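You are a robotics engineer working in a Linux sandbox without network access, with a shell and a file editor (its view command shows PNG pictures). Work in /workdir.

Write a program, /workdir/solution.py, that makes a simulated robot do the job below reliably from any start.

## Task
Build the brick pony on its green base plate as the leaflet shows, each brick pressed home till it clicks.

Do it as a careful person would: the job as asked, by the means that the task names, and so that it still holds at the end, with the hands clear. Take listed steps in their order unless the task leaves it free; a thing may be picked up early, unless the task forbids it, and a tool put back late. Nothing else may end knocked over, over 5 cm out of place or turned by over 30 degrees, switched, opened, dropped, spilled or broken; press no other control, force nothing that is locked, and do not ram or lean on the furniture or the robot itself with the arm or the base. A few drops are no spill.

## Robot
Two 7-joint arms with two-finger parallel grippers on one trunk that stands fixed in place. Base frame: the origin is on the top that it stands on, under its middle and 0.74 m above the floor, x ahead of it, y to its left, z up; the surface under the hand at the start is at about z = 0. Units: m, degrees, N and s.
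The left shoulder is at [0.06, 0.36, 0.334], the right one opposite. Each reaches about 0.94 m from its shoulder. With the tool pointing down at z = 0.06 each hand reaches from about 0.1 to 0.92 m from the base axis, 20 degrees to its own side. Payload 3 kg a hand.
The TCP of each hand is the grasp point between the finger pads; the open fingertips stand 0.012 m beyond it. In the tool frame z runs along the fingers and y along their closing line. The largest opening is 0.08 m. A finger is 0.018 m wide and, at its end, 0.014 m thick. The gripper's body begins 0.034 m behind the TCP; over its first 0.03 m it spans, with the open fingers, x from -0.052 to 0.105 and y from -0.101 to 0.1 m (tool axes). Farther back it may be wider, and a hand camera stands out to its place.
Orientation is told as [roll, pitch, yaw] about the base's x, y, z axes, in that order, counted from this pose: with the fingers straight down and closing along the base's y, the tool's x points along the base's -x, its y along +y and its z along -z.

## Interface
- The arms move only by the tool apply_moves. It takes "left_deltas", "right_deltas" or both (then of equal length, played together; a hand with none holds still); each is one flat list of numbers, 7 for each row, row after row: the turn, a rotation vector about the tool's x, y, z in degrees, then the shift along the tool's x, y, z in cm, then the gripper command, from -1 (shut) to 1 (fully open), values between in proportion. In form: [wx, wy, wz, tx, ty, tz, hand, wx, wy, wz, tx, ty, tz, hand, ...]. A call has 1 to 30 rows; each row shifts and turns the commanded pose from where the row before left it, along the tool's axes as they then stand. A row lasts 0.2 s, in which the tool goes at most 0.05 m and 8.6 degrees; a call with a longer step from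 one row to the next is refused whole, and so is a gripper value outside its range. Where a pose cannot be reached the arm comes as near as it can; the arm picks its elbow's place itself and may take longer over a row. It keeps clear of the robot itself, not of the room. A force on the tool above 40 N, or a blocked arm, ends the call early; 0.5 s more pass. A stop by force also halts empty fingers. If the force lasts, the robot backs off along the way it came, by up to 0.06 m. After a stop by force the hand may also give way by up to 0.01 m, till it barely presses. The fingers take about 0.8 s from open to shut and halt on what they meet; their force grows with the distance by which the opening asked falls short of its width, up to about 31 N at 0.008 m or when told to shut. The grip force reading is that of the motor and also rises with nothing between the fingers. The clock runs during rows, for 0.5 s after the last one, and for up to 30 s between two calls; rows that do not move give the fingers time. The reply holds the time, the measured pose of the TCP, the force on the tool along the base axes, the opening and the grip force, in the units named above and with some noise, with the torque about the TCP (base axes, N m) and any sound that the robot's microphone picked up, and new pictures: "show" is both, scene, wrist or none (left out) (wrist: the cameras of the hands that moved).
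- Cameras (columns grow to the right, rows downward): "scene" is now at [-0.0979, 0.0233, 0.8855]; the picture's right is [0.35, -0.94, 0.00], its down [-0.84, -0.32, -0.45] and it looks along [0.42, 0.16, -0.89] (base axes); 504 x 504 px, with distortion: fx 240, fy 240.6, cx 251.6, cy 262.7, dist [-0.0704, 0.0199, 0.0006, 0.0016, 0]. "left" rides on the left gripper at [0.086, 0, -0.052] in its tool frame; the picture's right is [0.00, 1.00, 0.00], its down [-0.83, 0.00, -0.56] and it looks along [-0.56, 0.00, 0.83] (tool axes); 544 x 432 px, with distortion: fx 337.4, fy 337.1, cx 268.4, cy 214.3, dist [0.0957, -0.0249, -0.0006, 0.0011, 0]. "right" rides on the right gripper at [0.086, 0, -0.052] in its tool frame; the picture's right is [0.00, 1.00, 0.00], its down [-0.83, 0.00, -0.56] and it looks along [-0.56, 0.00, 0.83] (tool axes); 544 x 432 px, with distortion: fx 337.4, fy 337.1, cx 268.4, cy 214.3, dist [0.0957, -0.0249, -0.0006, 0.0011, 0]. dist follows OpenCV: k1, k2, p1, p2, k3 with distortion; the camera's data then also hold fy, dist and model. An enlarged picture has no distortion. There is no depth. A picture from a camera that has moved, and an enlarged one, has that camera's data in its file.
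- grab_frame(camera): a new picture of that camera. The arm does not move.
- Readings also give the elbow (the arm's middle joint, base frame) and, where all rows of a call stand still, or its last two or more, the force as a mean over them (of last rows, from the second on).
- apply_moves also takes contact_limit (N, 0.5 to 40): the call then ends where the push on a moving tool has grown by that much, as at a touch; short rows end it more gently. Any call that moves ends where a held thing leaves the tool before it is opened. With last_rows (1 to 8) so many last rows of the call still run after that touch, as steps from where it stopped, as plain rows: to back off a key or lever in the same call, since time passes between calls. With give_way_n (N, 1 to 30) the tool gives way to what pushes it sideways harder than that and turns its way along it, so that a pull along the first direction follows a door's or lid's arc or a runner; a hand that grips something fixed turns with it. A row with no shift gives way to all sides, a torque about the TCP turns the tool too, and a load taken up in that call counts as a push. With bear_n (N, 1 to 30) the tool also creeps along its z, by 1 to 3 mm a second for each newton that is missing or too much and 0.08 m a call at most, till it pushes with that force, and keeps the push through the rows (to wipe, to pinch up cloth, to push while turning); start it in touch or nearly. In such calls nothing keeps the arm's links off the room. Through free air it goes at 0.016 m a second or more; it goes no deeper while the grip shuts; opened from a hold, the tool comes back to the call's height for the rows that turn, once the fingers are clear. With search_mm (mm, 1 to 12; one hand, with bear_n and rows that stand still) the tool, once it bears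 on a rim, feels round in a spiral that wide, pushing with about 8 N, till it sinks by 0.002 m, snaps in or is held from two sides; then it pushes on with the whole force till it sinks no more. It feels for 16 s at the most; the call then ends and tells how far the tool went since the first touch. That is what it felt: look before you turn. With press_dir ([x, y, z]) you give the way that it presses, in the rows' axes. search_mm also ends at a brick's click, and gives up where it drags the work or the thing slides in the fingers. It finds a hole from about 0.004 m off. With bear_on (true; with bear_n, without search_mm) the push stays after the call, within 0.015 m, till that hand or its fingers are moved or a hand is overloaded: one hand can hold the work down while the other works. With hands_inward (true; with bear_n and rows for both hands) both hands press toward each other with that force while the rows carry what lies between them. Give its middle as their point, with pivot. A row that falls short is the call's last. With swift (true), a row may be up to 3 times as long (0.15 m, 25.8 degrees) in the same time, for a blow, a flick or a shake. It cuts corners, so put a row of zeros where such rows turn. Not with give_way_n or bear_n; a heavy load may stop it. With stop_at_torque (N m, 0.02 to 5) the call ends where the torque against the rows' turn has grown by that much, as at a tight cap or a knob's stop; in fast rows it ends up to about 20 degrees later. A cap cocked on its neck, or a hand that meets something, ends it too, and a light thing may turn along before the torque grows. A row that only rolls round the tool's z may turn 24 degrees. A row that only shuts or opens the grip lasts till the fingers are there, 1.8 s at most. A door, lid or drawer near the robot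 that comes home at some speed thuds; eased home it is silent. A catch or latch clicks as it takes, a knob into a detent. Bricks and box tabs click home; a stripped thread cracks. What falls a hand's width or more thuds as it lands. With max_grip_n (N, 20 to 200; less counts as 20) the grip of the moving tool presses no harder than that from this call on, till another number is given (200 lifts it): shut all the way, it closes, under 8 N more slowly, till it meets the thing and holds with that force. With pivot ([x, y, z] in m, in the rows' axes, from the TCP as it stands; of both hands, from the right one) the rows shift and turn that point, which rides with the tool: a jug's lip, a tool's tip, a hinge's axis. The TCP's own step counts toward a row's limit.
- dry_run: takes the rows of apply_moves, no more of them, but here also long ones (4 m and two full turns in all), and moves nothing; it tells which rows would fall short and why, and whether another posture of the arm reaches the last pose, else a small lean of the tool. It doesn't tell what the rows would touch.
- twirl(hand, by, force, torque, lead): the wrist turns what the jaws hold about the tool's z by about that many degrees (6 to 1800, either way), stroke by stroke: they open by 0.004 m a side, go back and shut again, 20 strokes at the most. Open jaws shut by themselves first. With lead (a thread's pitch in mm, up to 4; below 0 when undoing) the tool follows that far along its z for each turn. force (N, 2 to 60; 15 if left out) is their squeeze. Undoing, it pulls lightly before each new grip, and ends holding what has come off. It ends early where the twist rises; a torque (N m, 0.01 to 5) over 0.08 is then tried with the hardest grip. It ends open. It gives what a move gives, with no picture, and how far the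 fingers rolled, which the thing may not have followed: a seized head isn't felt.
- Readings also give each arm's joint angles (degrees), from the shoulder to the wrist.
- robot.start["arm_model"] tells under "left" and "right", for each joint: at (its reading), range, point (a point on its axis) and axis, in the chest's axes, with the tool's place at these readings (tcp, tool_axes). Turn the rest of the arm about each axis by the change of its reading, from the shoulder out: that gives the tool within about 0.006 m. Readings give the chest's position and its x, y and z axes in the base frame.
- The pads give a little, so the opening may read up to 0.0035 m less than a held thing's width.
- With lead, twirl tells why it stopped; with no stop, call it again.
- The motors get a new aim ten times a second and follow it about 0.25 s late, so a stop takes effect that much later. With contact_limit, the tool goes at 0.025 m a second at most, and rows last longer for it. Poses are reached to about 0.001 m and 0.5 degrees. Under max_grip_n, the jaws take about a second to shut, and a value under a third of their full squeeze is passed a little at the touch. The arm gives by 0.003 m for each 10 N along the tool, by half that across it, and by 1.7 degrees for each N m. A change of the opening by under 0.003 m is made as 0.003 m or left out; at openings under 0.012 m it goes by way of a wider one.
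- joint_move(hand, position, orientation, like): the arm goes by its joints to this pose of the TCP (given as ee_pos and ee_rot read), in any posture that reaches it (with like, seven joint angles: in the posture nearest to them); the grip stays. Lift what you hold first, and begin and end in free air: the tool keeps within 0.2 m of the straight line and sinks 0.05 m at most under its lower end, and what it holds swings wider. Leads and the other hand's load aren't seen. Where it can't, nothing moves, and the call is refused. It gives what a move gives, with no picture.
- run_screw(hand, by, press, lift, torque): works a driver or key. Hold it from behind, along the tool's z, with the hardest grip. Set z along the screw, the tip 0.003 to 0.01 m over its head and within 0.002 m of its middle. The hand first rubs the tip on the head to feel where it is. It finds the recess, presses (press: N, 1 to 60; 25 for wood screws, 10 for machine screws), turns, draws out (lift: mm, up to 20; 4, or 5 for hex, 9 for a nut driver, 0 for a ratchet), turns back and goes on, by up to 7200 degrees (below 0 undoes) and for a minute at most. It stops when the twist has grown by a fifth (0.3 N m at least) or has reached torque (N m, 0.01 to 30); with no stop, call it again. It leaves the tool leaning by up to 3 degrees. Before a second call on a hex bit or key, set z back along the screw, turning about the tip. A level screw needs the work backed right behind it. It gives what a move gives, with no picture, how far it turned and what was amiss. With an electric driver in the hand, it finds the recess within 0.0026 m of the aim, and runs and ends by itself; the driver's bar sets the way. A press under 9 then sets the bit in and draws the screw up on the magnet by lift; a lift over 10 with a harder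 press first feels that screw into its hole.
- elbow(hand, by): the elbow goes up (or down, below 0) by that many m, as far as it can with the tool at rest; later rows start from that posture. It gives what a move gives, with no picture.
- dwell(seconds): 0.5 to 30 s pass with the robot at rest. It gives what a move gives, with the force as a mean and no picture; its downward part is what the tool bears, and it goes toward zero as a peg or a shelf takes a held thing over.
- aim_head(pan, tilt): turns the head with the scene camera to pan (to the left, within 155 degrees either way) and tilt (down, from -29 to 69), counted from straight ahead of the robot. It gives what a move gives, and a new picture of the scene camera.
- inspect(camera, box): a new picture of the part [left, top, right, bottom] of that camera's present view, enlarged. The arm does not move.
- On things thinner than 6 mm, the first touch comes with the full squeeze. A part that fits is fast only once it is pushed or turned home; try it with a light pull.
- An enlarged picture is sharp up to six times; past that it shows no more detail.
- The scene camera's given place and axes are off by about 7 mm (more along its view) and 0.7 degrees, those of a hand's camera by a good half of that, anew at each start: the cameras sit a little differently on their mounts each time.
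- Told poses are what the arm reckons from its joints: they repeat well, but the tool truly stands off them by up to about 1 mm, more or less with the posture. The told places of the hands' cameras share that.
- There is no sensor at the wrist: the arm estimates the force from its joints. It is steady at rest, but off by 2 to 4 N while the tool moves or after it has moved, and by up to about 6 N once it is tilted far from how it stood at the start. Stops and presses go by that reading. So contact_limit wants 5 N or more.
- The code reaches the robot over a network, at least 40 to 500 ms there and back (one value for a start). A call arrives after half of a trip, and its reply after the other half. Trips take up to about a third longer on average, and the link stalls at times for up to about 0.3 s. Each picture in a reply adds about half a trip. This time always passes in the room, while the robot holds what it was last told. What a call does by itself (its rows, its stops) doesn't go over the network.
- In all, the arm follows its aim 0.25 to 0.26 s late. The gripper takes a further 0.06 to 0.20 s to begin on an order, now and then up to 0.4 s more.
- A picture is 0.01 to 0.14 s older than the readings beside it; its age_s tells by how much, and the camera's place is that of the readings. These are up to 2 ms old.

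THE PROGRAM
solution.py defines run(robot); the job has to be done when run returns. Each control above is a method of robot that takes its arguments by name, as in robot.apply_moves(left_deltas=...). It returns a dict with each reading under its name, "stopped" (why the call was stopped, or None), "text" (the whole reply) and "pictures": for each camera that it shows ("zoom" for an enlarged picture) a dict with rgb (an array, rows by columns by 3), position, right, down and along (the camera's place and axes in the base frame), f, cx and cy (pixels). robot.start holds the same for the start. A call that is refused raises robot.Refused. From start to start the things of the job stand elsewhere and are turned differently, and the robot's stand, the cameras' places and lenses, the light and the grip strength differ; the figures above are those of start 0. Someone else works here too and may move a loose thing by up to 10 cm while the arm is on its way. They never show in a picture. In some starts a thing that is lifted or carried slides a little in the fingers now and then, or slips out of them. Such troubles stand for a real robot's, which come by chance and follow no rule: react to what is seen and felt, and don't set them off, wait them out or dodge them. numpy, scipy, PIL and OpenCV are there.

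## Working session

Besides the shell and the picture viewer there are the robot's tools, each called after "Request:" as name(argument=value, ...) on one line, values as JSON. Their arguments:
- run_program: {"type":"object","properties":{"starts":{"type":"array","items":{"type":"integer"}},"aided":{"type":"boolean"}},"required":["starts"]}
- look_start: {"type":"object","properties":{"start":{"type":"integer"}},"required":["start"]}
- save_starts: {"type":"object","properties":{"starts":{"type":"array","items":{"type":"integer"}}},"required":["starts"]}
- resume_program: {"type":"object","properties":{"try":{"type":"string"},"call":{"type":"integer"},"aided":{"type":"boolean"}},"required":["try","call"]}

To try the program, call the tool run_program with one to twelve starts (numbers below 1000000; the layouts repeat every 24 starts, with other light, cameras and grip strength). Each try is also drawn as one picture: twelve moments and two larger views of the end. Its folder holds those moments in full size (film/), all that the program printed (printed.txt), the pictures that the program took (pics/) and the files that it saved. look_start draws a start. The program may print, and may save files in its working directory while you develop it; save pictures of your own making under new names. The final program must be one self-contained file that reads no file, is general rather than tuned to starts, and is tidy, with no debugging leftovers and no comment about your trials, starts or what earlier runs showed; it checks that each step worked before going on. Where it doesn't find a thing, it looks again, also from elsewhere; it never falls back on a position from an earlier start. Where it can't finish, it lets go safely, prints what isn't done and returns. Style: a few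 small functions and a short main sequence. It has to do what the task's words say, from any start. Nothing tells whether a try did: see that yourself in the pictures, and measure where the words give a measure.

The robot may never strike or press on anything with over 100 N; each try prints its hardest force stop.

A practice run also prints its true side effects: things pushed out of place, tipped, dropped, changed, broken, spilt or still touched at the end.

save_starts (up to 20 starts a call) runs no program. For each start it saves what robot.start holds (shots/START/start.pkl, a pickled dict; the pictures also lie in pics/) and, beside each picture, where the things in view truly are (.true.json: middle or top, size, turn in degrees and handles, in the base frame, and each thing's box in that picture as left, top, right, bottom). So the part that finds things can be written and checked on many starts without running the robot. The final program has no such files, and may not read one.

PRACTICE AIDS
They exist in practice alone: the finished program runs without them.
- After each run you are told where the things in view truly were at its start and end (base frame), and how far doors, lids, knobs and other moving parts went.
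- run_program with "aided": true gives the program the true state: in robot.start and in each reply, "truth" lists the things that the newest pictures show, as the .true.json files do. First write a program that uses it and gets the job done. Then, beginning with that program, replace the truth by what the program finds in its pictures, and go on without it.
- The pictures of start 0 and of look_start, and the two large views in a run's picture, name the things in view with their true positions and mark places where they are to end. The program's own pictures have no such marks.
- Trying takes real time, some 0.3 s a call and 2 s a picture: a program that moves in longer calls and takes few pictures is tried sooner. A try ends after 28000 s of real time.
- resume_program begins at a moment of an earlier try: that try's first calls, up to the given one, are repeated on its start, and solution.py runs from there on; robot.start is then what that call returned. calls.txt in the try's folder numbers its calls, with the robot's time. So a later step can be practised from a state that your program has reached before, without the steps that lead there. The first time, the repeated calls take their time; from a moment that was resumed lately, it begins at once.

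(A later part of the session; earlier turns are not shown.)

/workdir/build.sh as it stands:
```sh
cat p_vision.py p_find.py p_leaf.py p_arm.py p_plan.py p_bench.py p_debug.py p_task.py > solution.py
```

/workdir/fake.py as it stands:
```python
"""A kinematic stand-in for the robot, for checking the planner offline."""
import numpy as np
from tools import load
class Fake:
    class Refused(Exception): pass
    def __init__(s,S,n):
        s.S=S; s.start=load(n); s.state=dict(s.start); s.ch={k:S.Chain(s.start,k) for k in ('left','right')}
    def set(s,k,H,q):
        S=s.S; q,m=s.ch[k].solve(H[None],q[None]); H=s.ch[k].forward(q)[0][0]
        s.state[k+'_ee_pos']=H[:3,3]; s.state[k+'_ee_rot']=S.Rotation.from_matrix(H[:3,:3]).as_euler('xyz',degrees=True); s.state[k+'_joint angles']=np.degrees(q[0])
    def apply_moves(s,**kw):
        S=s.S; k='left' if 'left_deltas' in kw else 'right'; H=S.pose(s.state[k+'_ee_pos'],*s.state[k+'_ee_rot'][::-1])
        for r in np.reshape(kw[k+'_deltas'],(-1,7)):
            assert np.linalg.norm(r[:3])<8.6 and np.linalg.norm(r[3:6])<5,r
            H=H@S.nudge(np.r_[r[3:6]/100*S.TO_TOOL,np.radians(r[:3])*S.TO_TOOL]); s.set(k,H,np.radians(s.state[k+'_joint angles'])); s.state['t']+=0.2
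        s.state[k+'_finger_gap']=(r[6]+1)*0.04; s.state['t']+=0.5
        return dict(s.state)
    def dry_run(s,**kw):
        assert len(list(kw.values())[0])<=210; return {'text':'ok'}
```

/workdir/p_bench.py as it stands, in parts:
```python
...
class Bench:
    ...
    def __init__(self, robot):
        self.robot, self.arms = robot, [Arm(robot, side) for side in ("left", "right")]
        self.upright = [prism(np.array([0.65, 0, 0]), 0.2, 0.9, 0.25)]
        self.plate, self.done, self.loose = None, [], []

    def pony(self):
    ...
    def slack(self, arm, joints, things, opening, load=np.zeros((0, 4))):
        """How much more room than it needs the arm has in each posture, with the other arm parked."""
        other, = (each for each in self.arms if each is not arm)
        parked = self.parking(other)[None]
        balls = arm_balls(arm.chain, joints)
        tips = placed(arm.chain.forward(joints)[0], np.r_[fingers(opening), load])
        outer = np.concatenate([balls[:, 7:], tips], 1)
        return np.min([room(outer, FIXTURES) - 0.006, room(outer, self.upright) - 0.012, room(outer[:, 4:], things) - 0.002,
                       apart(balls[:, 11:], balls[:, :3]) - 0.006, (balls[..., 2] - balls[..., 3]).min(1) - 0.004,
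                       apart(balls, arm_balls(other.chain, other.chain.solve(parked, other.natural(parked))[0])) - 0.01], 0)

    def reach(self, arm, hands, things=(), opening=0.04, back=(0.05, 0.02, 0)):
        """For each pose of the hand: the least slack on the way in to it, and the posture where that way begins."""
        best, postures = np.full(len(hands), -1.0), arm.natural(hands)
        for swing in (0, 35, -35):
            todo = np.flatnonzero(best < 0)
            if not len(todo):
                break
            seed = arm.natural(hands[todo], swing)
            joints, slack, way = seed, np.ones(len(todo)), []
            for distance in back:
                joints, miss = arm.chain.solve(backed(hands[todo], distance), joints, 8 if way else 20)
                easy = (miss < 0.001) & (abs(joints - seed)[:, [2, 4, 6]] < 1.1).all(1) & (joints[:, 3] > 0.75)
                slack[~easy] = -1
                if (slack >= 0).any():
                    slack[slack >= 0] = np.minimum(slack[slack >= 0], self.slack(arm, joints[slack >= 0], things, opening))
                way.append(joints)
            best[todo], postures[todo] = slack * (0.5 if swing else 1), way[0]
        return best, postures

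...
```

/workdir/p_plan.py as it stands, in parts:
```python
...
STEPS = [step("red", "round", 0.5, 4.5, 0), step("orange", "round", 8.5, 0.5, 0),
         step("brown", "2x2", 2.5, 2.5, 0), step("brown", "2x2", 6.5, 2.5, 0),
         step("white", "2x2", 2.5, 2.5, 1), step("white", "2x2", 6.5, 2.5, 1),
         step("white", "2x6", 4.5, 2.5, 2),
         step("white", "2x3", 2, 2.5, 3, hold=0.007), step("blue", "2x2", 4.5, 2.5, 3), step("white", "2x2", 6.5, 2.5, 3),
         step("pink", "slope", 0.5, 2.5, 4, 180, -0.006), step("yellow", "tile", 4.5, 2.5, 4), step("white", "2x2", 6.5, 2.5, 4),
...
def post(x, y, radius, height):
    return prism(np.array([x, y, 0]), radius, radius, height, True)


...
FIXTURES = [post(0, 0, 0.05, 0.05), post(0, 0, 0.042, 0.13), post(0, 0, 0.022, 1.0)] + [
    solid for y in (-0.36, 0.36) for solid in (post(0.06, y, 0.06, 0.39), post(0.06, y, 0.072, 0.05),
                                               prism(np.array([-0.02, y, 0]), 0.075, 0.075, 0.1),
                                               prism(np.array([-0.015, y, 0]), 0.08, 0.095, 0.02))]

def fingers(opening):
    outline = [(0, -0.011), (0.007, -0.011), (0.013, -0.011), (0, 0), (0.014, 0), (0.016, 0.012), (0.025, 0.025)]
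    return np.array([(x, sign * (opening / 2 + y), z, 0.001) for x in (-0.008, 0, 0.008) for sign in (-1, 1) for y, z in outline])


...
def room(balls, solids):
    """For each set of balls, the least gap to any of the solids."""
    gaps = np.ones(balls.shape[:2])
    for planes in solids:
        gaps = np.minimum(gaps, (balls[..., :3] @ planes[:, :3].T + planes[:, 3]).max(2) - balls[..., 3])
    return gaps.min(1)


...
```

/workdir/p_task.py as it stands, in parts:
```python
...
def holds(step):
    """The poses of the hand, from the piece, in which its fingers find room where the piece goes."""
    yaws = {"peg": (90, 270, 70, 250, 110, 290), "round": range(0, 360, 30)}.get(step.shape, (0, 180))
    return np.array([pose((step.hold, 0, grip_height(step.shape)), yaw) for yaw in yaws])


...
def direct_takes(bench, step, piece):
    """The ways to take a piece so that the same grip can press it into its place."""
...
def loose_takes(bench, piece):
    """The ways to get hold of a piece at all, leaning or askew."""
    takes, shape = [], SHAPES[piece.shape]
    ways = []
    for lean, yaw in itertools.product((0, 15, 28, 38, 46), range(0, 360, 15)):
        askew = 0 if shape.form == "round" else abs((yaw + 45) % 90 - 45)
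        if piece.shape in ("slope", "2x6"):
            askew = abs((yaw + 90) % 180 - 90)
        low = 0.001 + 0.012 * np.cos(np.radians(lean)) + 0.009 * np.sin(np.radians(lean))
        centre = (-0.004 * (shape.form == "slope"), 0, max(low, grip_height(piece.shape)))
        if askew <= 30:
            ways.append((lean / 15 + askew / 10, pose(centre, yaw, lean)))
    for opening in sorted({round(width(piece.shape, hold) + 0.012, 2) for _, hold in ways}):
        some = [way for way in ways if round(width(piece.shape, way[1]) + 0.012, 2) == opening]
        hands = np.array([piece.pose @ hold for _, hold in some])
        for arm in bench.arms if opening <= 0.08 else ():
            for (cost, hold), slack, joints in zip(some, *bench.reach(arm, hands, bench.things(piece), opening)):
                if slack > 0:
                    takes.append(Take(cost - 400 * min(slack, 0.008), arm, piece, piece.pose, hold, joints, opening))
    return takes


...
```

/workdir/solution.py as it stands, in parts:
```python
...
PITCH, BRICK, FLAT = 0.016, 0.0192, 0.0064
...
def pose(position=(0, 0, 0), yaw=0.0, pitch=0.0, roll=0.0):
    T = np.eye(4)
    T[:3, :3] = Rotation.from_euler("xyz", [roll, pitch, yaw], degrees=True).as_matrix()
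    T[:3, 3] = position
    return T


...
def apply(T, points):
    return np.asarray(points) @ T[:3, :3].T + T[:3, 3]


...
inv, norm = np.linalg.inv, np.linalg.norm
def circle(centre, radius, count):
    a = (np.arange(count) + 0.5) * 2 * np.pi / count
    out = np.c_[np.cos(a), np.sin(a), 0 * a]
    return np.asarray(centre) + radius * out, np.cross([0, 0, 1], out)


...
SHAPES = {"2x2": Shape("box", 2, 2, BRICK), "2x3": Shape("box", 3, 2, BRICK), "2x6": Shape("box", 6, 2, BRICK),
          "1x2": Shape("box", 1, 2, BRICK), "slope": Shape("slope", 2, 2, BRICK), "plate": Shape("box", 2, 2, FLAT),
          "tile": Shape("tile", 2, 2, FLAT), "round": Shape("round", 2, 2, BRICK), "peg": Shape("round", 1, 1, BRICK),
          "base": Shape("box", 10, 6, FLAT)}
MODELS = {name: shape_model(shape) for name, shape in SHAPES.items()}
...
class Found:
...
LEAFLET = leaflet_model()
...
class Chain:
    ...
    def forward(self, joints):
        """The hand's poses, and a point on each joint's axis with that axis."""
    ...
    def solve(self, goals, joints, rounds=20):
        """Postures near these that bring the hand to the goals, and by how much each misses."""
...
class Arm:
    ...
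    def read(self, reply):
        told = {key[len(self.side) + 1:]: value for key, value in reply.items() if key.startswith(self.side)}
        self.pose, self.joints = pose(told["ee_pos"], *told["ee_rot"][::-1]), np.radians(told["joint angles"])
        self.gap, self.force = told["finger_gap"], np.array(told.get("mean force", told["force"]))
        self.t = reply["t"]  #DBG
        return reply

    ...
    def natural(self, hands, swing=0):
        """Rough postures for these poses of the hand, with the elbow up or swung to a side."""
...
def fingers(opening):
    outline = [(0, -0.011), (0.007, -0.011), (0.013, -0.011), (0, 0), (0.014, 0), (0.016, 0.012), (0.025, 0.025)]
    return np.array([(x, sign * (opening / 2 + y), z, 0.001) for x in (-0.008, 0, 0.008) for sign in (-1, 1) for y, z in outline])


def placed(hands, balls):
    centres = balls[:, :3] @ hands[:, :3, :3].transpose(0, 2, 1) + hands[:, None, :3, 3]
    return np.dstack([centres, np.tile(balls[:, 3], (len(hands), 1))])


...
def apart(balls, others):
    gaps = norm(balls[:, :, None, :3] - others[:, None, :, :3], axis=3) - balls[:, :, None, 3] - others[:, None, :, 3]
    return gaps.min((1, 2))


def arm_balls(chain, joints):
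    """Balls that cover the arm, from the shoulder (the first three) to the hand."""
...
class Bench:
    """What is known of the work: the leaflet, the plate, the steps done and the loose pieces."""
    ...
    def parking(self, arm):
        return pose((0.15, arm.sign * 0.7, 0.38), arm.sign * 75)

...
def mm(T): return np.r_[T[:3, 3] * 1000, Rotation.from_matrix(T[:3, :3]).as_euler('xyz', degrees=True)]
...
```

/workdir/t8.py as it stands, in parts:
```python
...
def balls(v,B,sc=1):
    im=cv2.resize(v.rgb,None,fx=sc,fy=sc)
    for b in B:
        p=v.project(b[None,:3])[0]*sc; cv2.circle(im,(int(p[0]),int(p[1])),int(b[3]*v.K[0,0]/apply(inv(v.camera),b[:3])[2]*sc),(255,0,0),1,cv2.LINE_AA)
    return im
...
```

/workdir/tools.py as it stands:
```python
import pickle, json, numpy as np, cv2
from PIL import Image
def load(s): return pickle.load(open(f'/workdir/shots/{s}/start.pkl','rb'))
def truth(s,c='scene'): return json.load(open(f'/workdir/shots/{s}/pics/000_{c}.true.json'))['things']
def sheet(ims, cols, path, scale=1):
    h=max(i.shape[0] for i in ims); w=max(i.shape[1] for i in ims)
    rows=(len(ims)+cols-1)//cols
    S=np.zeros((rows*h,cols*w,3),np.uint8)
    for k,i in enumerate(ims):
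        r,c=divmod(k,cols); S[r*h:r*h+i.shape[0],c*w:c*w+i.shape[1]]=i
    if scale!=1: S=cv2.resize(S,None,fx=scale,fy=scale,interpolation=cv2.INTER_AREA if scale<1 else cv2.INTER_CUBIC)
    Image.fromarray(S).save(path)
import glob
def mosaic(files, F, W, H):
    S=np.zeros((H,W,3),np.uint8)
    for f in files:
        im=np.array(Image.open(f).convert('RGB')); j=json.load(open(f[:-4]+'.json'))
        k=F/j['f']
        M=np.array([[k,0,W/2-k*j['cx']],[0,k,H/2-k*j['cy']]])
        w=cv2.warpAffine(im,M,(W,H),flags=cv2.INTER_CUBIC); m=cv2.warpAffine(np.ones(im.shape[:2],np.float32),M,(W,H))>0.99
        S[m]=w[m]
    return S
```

View /workdir/v/margin.png

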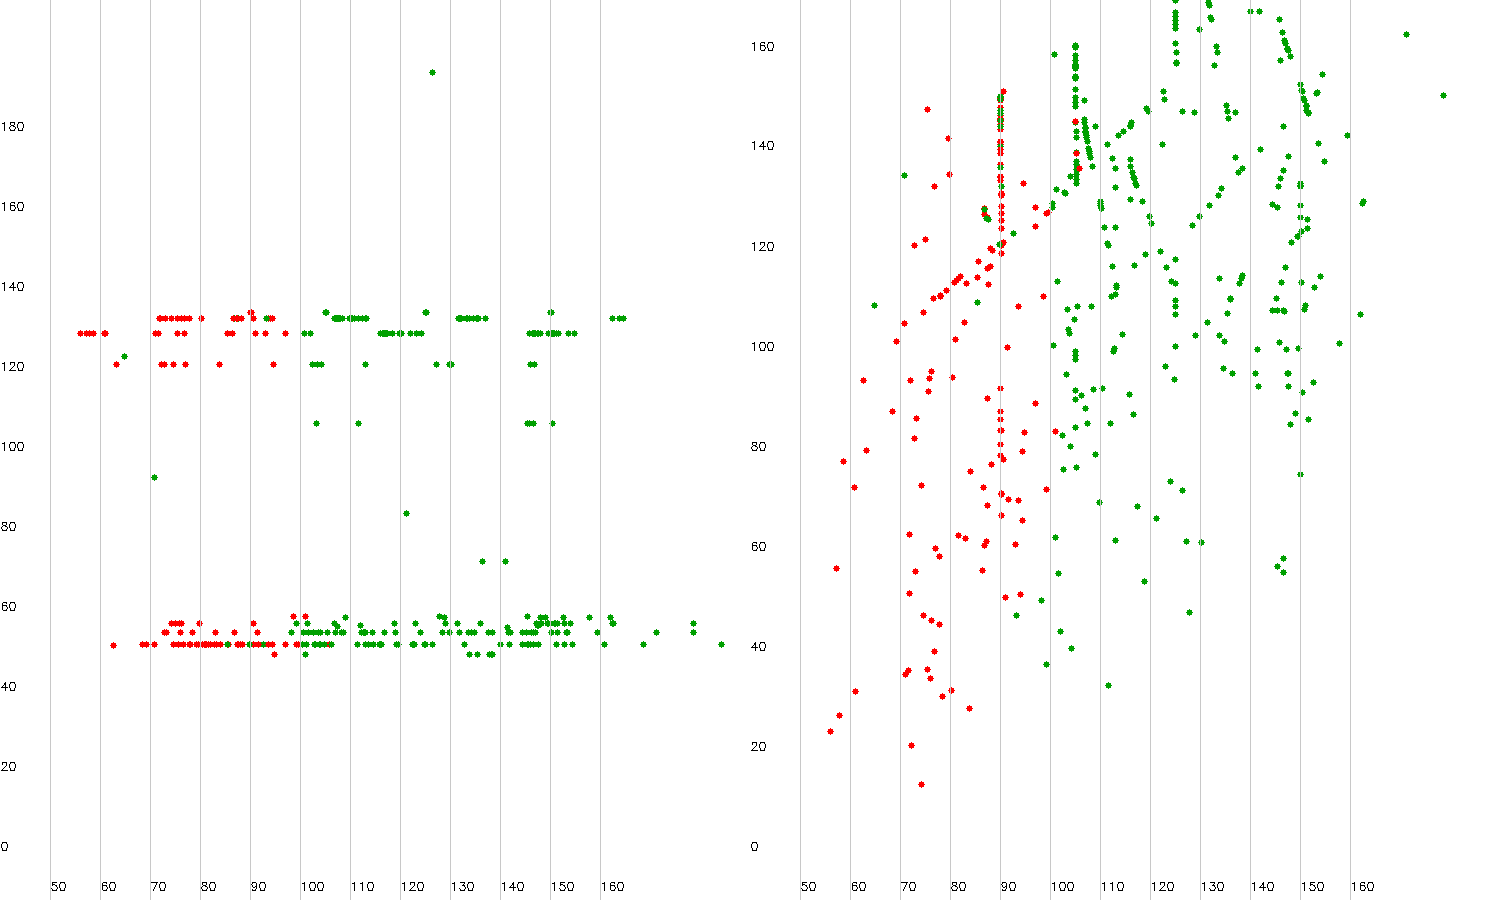

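```bash
cd /workdir && export OMP_NUM_THREADS=1 && cat > t12.py <<'E'
import solution as S, pickle, numpy as np, re, collections, cv2
from tools import load
from fake import Fake
out=pickle.load(open('runs/015_start1/out.pkl','rb'))
b=S.Bench(Fake(S,1)); arms={a.side:a for a in b.arms}
P={k:S.arm_balls(a.chain,a.chain.solve(b.parking(a)[None],a.natural(b.parking(a)[None]))[0]) for k,a in arms.items()}
R=[]
for side,H,q,n,text in out:
    a=arms[side]
    ok='every row' in text
    last=re.findall(r'short: rows? ([\d, ]+) \(',text)
    rs=[int(x) for x in last[0].split(',')] if last else []
    B=S.arm_balls(a.chain,q[None]); o='left' if side=='right' else 'right'
    tips=S.placed(H[None],S.fingers(0.045))[0]
    rf=(np.hypot(tips[:,0]-0.06,tips[:,1]-0.36)).min()
    rb=(np.hypot(B[0,7:,0]-0.06,B[0,7:,1]-0.36)-B[0,7:,3]).min()
    R.append((side,'ok' if ok else 'body' if 'body' in text else 'other',S.apart(B,P[o])[0],rf,rb,len(rs),n-max(rs) if rs else 0,H[0,3],H[1,3],S.mm(H)[4],np.degrees(q)))
print('other-arm gap')
for lo in np.arange(-0.02,0.2,0.02):
    rr=[r for r in R if lo<=r[2]<lo+0.02]; print('%.2f'%lo,collections.Counter((r[0][0],r[1]) for r in rr))
print('big gap failures');
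for r in [r for r in R if r[1]=='other' and r[2]>0.1][::6]: print(r[0],np.round(r[2:10],2),r[10].round(0))
print('finger radius, body radius>0.104')
for lo in np.arange(0.06,0.13,0.01):
    rr=[r for r in R if lo<=r[3]<lo+0.01 and r[4]>0.104]; print('%.2f'%lo,collections.Counter((r[0][0],r[1]) for r in rr))
print('by spot')
for rad in (0.11,0.125,0.145,0.17):
    for side in arms:
        print(rad,side,[ (int(round(np.degrees(np.arctan2(r[8]-0.36,r[7]-0.06)))),int(r[9])) for r in R if r[0]==side and r[1]=='ok' and abs(np.hypot(r[7]-0.06,r[8]-0.36)-rad)<0.002][:22])
E
python t12.py
```

```text
other-arm gap
-0.02 Counter({('r', 'other'): 2})
0.00 Counter({('r', 'other'): 13, ('r', 'body'): 1})
0.02 Counter({('r', 'other'): 32, ('r', 'body'): 12, ('r', 'ok'): 2})
0.04 Counter({('r', 'body'): 17, ('r', 'other'): 13, ('r', 'ok'): 10})
0.06 Counter({('r', 'body'): 27, ('r', 'other'): 19, ('r', 'ok'): 12, ('l', 'other'): 3})
0.08 Counter({('r', 'body'): 34, ('r', 'ok'): 29, ('r', 'other'): 15, ('l', 'other'): 12, ('l', 'body'): 2, ('l', 'ok'): 1})
0.10 Counter({('r', 'ok'): 41, ('r', 'body'): 17, ('r', 'other'): 12, ('l', 'ok'): 11, ('l', 'other'): 6})
0.12 Counter({('r', 'ok'): 32, ('l', 'ok'): 13, ('r', 'body'): 9, ('r', 'other'): 4, ('l', 'other'): 1, ('l', 'body'): 1})
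0.14 Counter({('r', 'ok'): 24, ('l', 'ok'): 11, ('r', 'body'): 5})
0.16 Counter({('r', 'ok'): 16, ('l', 'ok'): 11})
0.18 Counter({('l', 'ok'): 15, ('r', 'ok'): 15, ('l', 'body'): 1, ('r', 'body'): 1})
big gap failures
left [ 0.14  0.34  0.31  3.    0.    0.09  0.   55.  ] [ 77.  38.   4. 121.   6.  76.   6.]
left [ 0.1   0.46  0.28  7.    0.    0.04 -0.14 15.  ] [ 81.  31.   9. 129.  13.  31.  38.]
right [ 0.11  0.28  0.14  7.    0.    0.09  0.05 38.  ] [ 81.  33.   3. 124.   4.  61.   5.]
right [ 0.1   0.18  0.1   6.    0.    0.04  0.14 28.  ] [ 70.  34.  16. 125.  23.  40.  38.]
finger radius, body radius>0.104
0.06 Counter()
0.07 Counter()
0.08 Counter()
0.09 Counter({('l', 'ok'): 16, ('r', 'ok'): 4, ('l', 'body'): 3})
0.10 Counter({('l', 'ok'): 17, ('l', 'body'): 2, ('r', 'ok'): 2})
0.11 Counter({('l', 'ok'): 32, ('r', 'ok'): 9, ('l', 'body'): 2})
0.12 Counter({('l', 'ok'): 21, ('r', 'ok'): 4})
0.13 Counter({('l', 'ok'): 22, ('r', 'ok'): 11, ('l', 'body'): 1})
by spot
0.11 left [(30, 54), (60, 55), (60, 54), (60, 55), (60, 54), (60, 54), (90, 55), (90, 55), (90, 54), (90, 54)]
0.11 right []
0.125 left [(-90, 55), (-90, 55), (-90, 54), (-60, 55), (-60, 55), (-60, 54), (-60, 54), (-60, 55), (-60, 55), (-30, 55), (-30, 55), (-30, 54), (-30, 55), (-30, 54), (-30, 55), (0, 55), (0, 54), (0, 55), (0, 55), (0, 55), (0, 54), (0, 54)]
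0.125 right [(-60, 54), (-30, 55), (-30, 55), (-30, 54), (0, 54), (0, 55), (0, 55), (30, 45)]
0.145 left [(-90, 55), (-90, 55), (-90, 55), (-90, 46), (-90, 46), (-90, 46), (-60, 54), (-60, 54), (-60, 55), (-60, 54), (-60, 54), (-60, 46), (-60, 45), (-60, 46), (-30, 46), (-30, 46), (-30, 54), (-30, 55), (-30, 55), (-30, 45), (-30, 46), (-30, 55)]
0.145 right [(-90, 45), (-90, 38), (-60, 54), (-60, 55), (-60, 45), (-30, 38), (-30, 55), (-30, 55), (-30, 46), (-30, 55), (0, 55), (0, 55), (0, 46), (0, 45), (30, 46)]
0.17 left [(-90, 55), (-90, 55), (-90, 55), (-90, 45), (-90, 38), (-90, 38), (-60, 46), (-60, 55), (-60, 55), (-60, 54), (-60, 55), (-60, 46), (-60, 45), (-60, 55), (-60, 38), (-60, 38), (-30, 45), (-30, 54), (-30, 55), (-30, 46), (-30, 46), (-30, 54)]
0.17 right [(-90, 28), (-90, 46), (-90, 38), (-60, 28), (-60, 55), (-60, 14), (-60, 28), (-60, 46), (-60, 45), (-30, 45), (-30, 28), (-30, 28), (-30, 55), (-30, 54), (-30, 46), (-30, 55), (-30, 38), (-30, 38), (0, 28), (0, 55), (0, 55), (0, 55)]
```

```bash
cd /workdir && export OMP_NUM_THREADS=1
cat > maps.py <<'E'
import solution as S, pickle, numpy as np, cv2, sys
from tools import sheet
LAY=pickle.load(open('layouts.pkl','rb')); LEAF=pickle.load(open('leaf.pkl','rb'))
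COL=dict(white=(255,255,255),pink=(255,150,200),blue=(0,60,255),brown=(110,60,20),red=(255,0,0),orange=(255,140,0),yellow=(255,240,0),green=(0,140,40))
K=500
def px(p): p=np.atleast_2d(p); return np.c_[(0.75-p[:,1])*K,(0.72-p[:,0])*K].round().astype(np.int32)
def draw(items,leaf,title=''):
    im=np.full((int(0.85*K),int(1.5*K),3),170,np.uint8)
    for x,y,r in ((0,0,.05),(.06,.36,.07),(.06,-.36,.07)): cv2.circle(im,tuple(px([x,y])[0]),int(r*K),(60,60,60),-1)
    for y in(.36,-.36): cv2.circle(im,tuple(px([.06,y])[0]),int(.3*K),(130,130,130),1)
    if leaf is not None: cv2.polylines(im,[px(S.apply(leaf,[[0,-.21,0],[0,.21,0],[.19,.21,0],[.19,-.21,0]]))],True,(0,0,0),1)
    for c,s,T in items:
        cv2.fillConvexPoly(im,cv2.convexHull(px(S.apply(T,S.MODELS[s].points))),COL[c])
        if s=='base': cv2.circle(im,tuple(px(S.apply(T,[0.07,0,0]))[0]),3,(0,0,0),-1)
    cv2.putText(im,title,(5,20),0,0.7,(0,0,0),2)
    return im
if __name__=='__main__':
    sheet([draw(LAY[int(s)],LEAF[int(s)],s) for s in sys.argv[1:]],2,'v/maps.png')
E
python maps.py 0 12 18 21 7 17
```

```text
(no output)
```

View /workdir/v/maps.png

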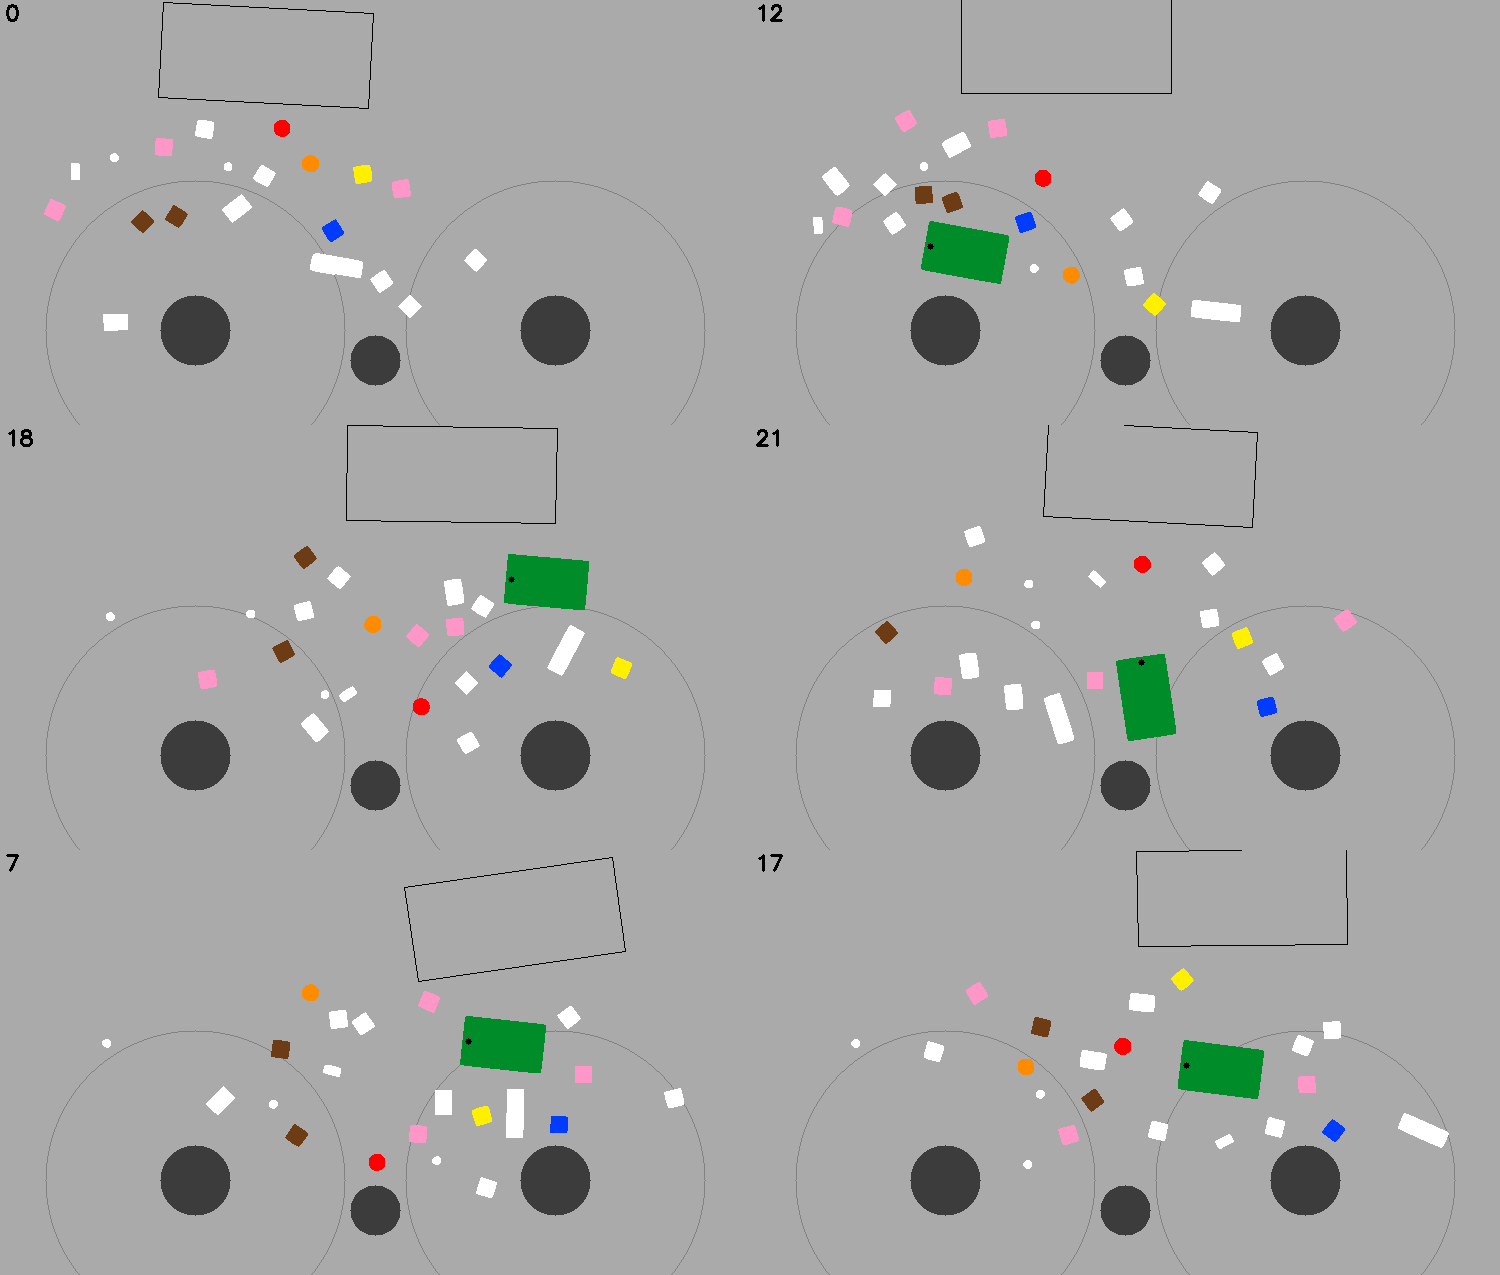

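```bash
cd /workdir && export OMP_NUM_THREADS=1 && python - <<'E'
import re
s=open('p_plan.py').read()
s=s.replace('''

def fingers(opening):''','''COLUMNS = [post(0.06, y, 0.102, 0.39) for y in (-0.36, 0.36)]


def fingers(opening):''')
open('p_plan.py','w').write(s)
s=open('p_bench.py').read()
old=s[s.index("        other, = (each for"):s.index("    def reach(")]
new='''        balls = arm_balls(arm.chain, joints)
        outer = np.concatenate([balls[:, 7:], placed(arm.chain.forward(joints)[0], np.r_[fingers(opening), load])], 1)
        return np.min([room(outer, FIXTURES) - 0.004, room(outer, self.upright) - 0.012, room(outer[:, 4:], things) - 0.002,
                       room(balls[:, 7:], COLUMNS), apart(balls[:, 11:], balls[:, :3]) - 0.025,
                       (balls[..., 2] - balls[..., 3]).min(1) - 0.003, apart(balls, self.at_rest[-arm.sign]) - 0.05], 0)

'''
s=s.replace(old,new)
s=s.replace('''        self.plate, self.done, self.loose = None, [], []
''','''        self.plate, self.done, self.loose, self.at_rest = None, [], [], {}
        for arm in self.arms:
            parked = self.parking(arm)[None]
            self.at_rest[arm.sign] = arm_balls(arm.chain, arm.chain.solve(parked, arm.natural(parked))[0])
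''')
open('p_bench.py','w').write(s)
s=open('p_task.py').read()
s=s.replace("(0, 15, 28, 38, 46), range(0, 360, 15)","(0, 15, 28, 38, 46, 51, 56), range(0, 360, 15)")
s=s.replace("low = 0.001 + 0.012 * np.cos(np.radians(lean)) + 0.009 * np.sin(np.radians(lean))",
"low = 0.001 - apply(pose(pitch=lean), [(0.009, 0, -0.012), (0.056, 0, 0.044)])[:, 2].min()")
s=s.replace("if askew <= 30:","if askew <= 30 and (low < 0.017 or shape.height == BRICK):")
open('p_task.py','w').write(s)
E
sh build.sh; cat > t13.py <<'E'
import solution as S, time, pickle, numpy as np, sys
from fake import Fake
LAY=pickle.load(open('layouts.pkl','rb')); LEAF=pickle.load(open('leaf.pkl','rb'))
for s in map(int,sys.argv[1:]):
    b=S.Bench(Fake(S,s)); t=time.time()
    b.upright=list(S.LEAFLET.solids@S.inv(LEAF[s]))
    L=LAY[s]; pl=[p for p in L if p[1]=='base']; b.plate=pl[0][2] if pl else S.pose((.072,.21,0),0)
    b.loose=[S.Found(*p,50) for p in L if p[1]!='base']
    slots={a.side[0]:sum(b.reach(a,b.plate@st.slot@S.holds(st),back=(0.03,0))[0].max()>0 for st in S.STEPS) for a in b.arms}
    both=sum(max(b.reach(a,b.plate@st.slot@S.holds(st),back=(0.03,0))[0].max() for a in b.arms)>0 for st in S.STEPS)
    nd=0; bad=[]; hard=[]; late=[]
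    for p in b.loose:
        st=[x for x in S.STEPS if (x.colour,x.shape)==(p.colour,p.shape)]
        if not st: continue
        b.done=S.STEPS[:S.STEPS.index(st[-1])]
        if S.direct_takes(b,st[-1],p): nd+=1; continue
        tk=S.loose_takes(b,p)
        if not tk:
            b.done=[]; tk=S.loose_takes(b,p)
            (late if tk else bad).append('%s %s(%.2f %.2f)'%(p.colour,p.shape,*p.pose[:2,3]))
        if tk:
            k=min(tk,key=lambda k:k.cost); e=S.Rotation.from_matrix(k.hold[:3,:3]).as_euler('xyz',degrees=True)
            hard.append('%d/%d'%(round(e[1]),round(abs((e[2]+45)%90-45)*(S.SHAPES[p.shape].form!='round'))))
    print(s,'slots',both,slots['l'],slots['r'],'direct',nd,'relay',' '.join(hard),'| LATE',late,'| NONE',bad,'%.0fs'%(time.time()-t),flush=True)
E
(python t13.py $(seq 0 11) > /tmp/a.txt &  python t13.py $(seq 12 23) > /tmp/b.txt; wait); cat /tmp/a.txt /tmp/b.txt
```

```text
0 slots 1 0 1 direct 1 relay 0/15 46/0 0/0 0/0 15/0 0/0 0/15 0/0 28/0 28/0 0/0 0/0 0/0 28/0 0/0 0/0 0/0 0/0 0/0 0/0 | LATE [] | NONE [] 14s
1 slots 20 20 20 direct 13 relay 46/15 28/0 15/0 15/0 56/0 56/30 28/0 | LATE [] | NONE [] 8s
2 slots 20 20 20 direct 15 relay 38/0 51/0 15/0 15/0 38/0 | LATE [] | NONE [] 7s
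3 slots 20 20 20 direct 13 relay 15/0 0/15 0/0 46/0 46/15 56/15 | LATE [] | NONE [] 7s
4 slots 20 20 3 direct 11 relay 28/0 15/0 0/0 15/0 0/0 28/0 28/30 15/15 0/0 | LATE [] | NONE ['white 2x2(0.17 -0.37)'] 9s
5 slots 20 20 20 direct 14 relay 46/15 46/0 28/0 38/30 28/0 15/0 28/0 | LATE [] | NONE [] 8s
6 slots 20 12 20 direct 7 relay 15/0 0/0 46/0 0/0 46/30 46/15 0/30 28/0 28/0 0/0 38/0 0/0 0/0 | LATE [] | NONE [] 10s
7 slots 18 18 3 direct 10 relay 38/0 15/0 38/0 0/0 38/0 0/0 46/15 38/0 0/0 15/0 | LATE [] | NONE ['blue 2x2(0.17 -0.37)'] 11s
8 slots 20 18 20 direct 11 relay 0/0 28/0 15/0 28/0 56/0 46/0 46/0 28/0 28/0 | LATE [] | NONE [] 9s
9 slots 20 20 18 direct 18 relay 15/15 28/0 28/0 | LATE [] | NONE ['white 2x2(0.32 -0.47)'] 7s
10 slots 20 20 17 direct 16 relay 15/0 28/0 15/0 | LATE [] | NONE ['white 2x2(0.14 -0.44)'] 7s
11 slots 18 0 18 direct 9 relay 15/0 0/0 0/0 38/0 0/0 0/0 46/0 0/0 38/0 28/0 0/0 | LATE [] | NONE [] 9s
12 slots 0 0 0 direct 0 relay 0/0 0/0 0/0 0/0 15/0 0/0 0/0 28/0 15/0 0/0 0/0 15/0 28/0 0/0 0/0 0/0 0/0 0/0 28/0 0/0 | LATE [] | NONE [] 14s
13 slots 20 20 20 direct 14 relay 0/15 28/0 28/0 28/0 15/0 46/30 28/0 | LATE [] | NONE [] 7s
14 slots 20 20 20 direct 16 relay 0/0 28/0 46/30 15/0 28/0 | LATE [] | NONE [] 8s
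15 slots 16 16 0 direct 13 relay 0/0 46/15 28/0 0/0 0/0 15/0 0/0 28/0 | LATE [] | NONE [] 8s
16 slots 20 20 19 direct 15 relay 38/0 15/0 15/0 28/0 15/15 46/0 | LATE [] | NONE [] 8s
17 slots 20 20 3 direct 11 relay 28/0 15/0 15/0 56/0 15/0 46/15 15/0 28/0 0/0 | LATE ['white 2x2(0.17 -0.30)'] | NONE ['blue 2x2(0.16 -0.42)'] 10s
18 slots 20 15 20 direct 15 relay 28/0 15/0 15/0 38/30 0/0 28/0 | LATE [] | NONE [] 7s
19 slots 20 20 18 direct 12 relay 28/0 15/15 15/0 0/15 28/0 0/0 0/0 15/0 51/0 | LATE ['white 2x2(0.29 -0.22)'] | NONE [] 11s
20 slots 20 20 20 direct 13 relay 0/0 38/0 38/0 28/0 28/0 46/15 38/0 15/0 | LATE [] | NONE [] 9s
21 slots 19 18 19 direct 11 relay 46/0 38/0 28/0 15/0 15/0 56/0 56/15 15/0 | LATE [] | NONE [] 8s
22 slots 20 20 20 direct 19 relay 51/0 | LATE [] | NONE [] 5s
23 slots 20 20 20 direct 13 relay 28/0 46/0 15/15 28/0 15/0 15/0 | LATE [] | NONE [] 8s
```

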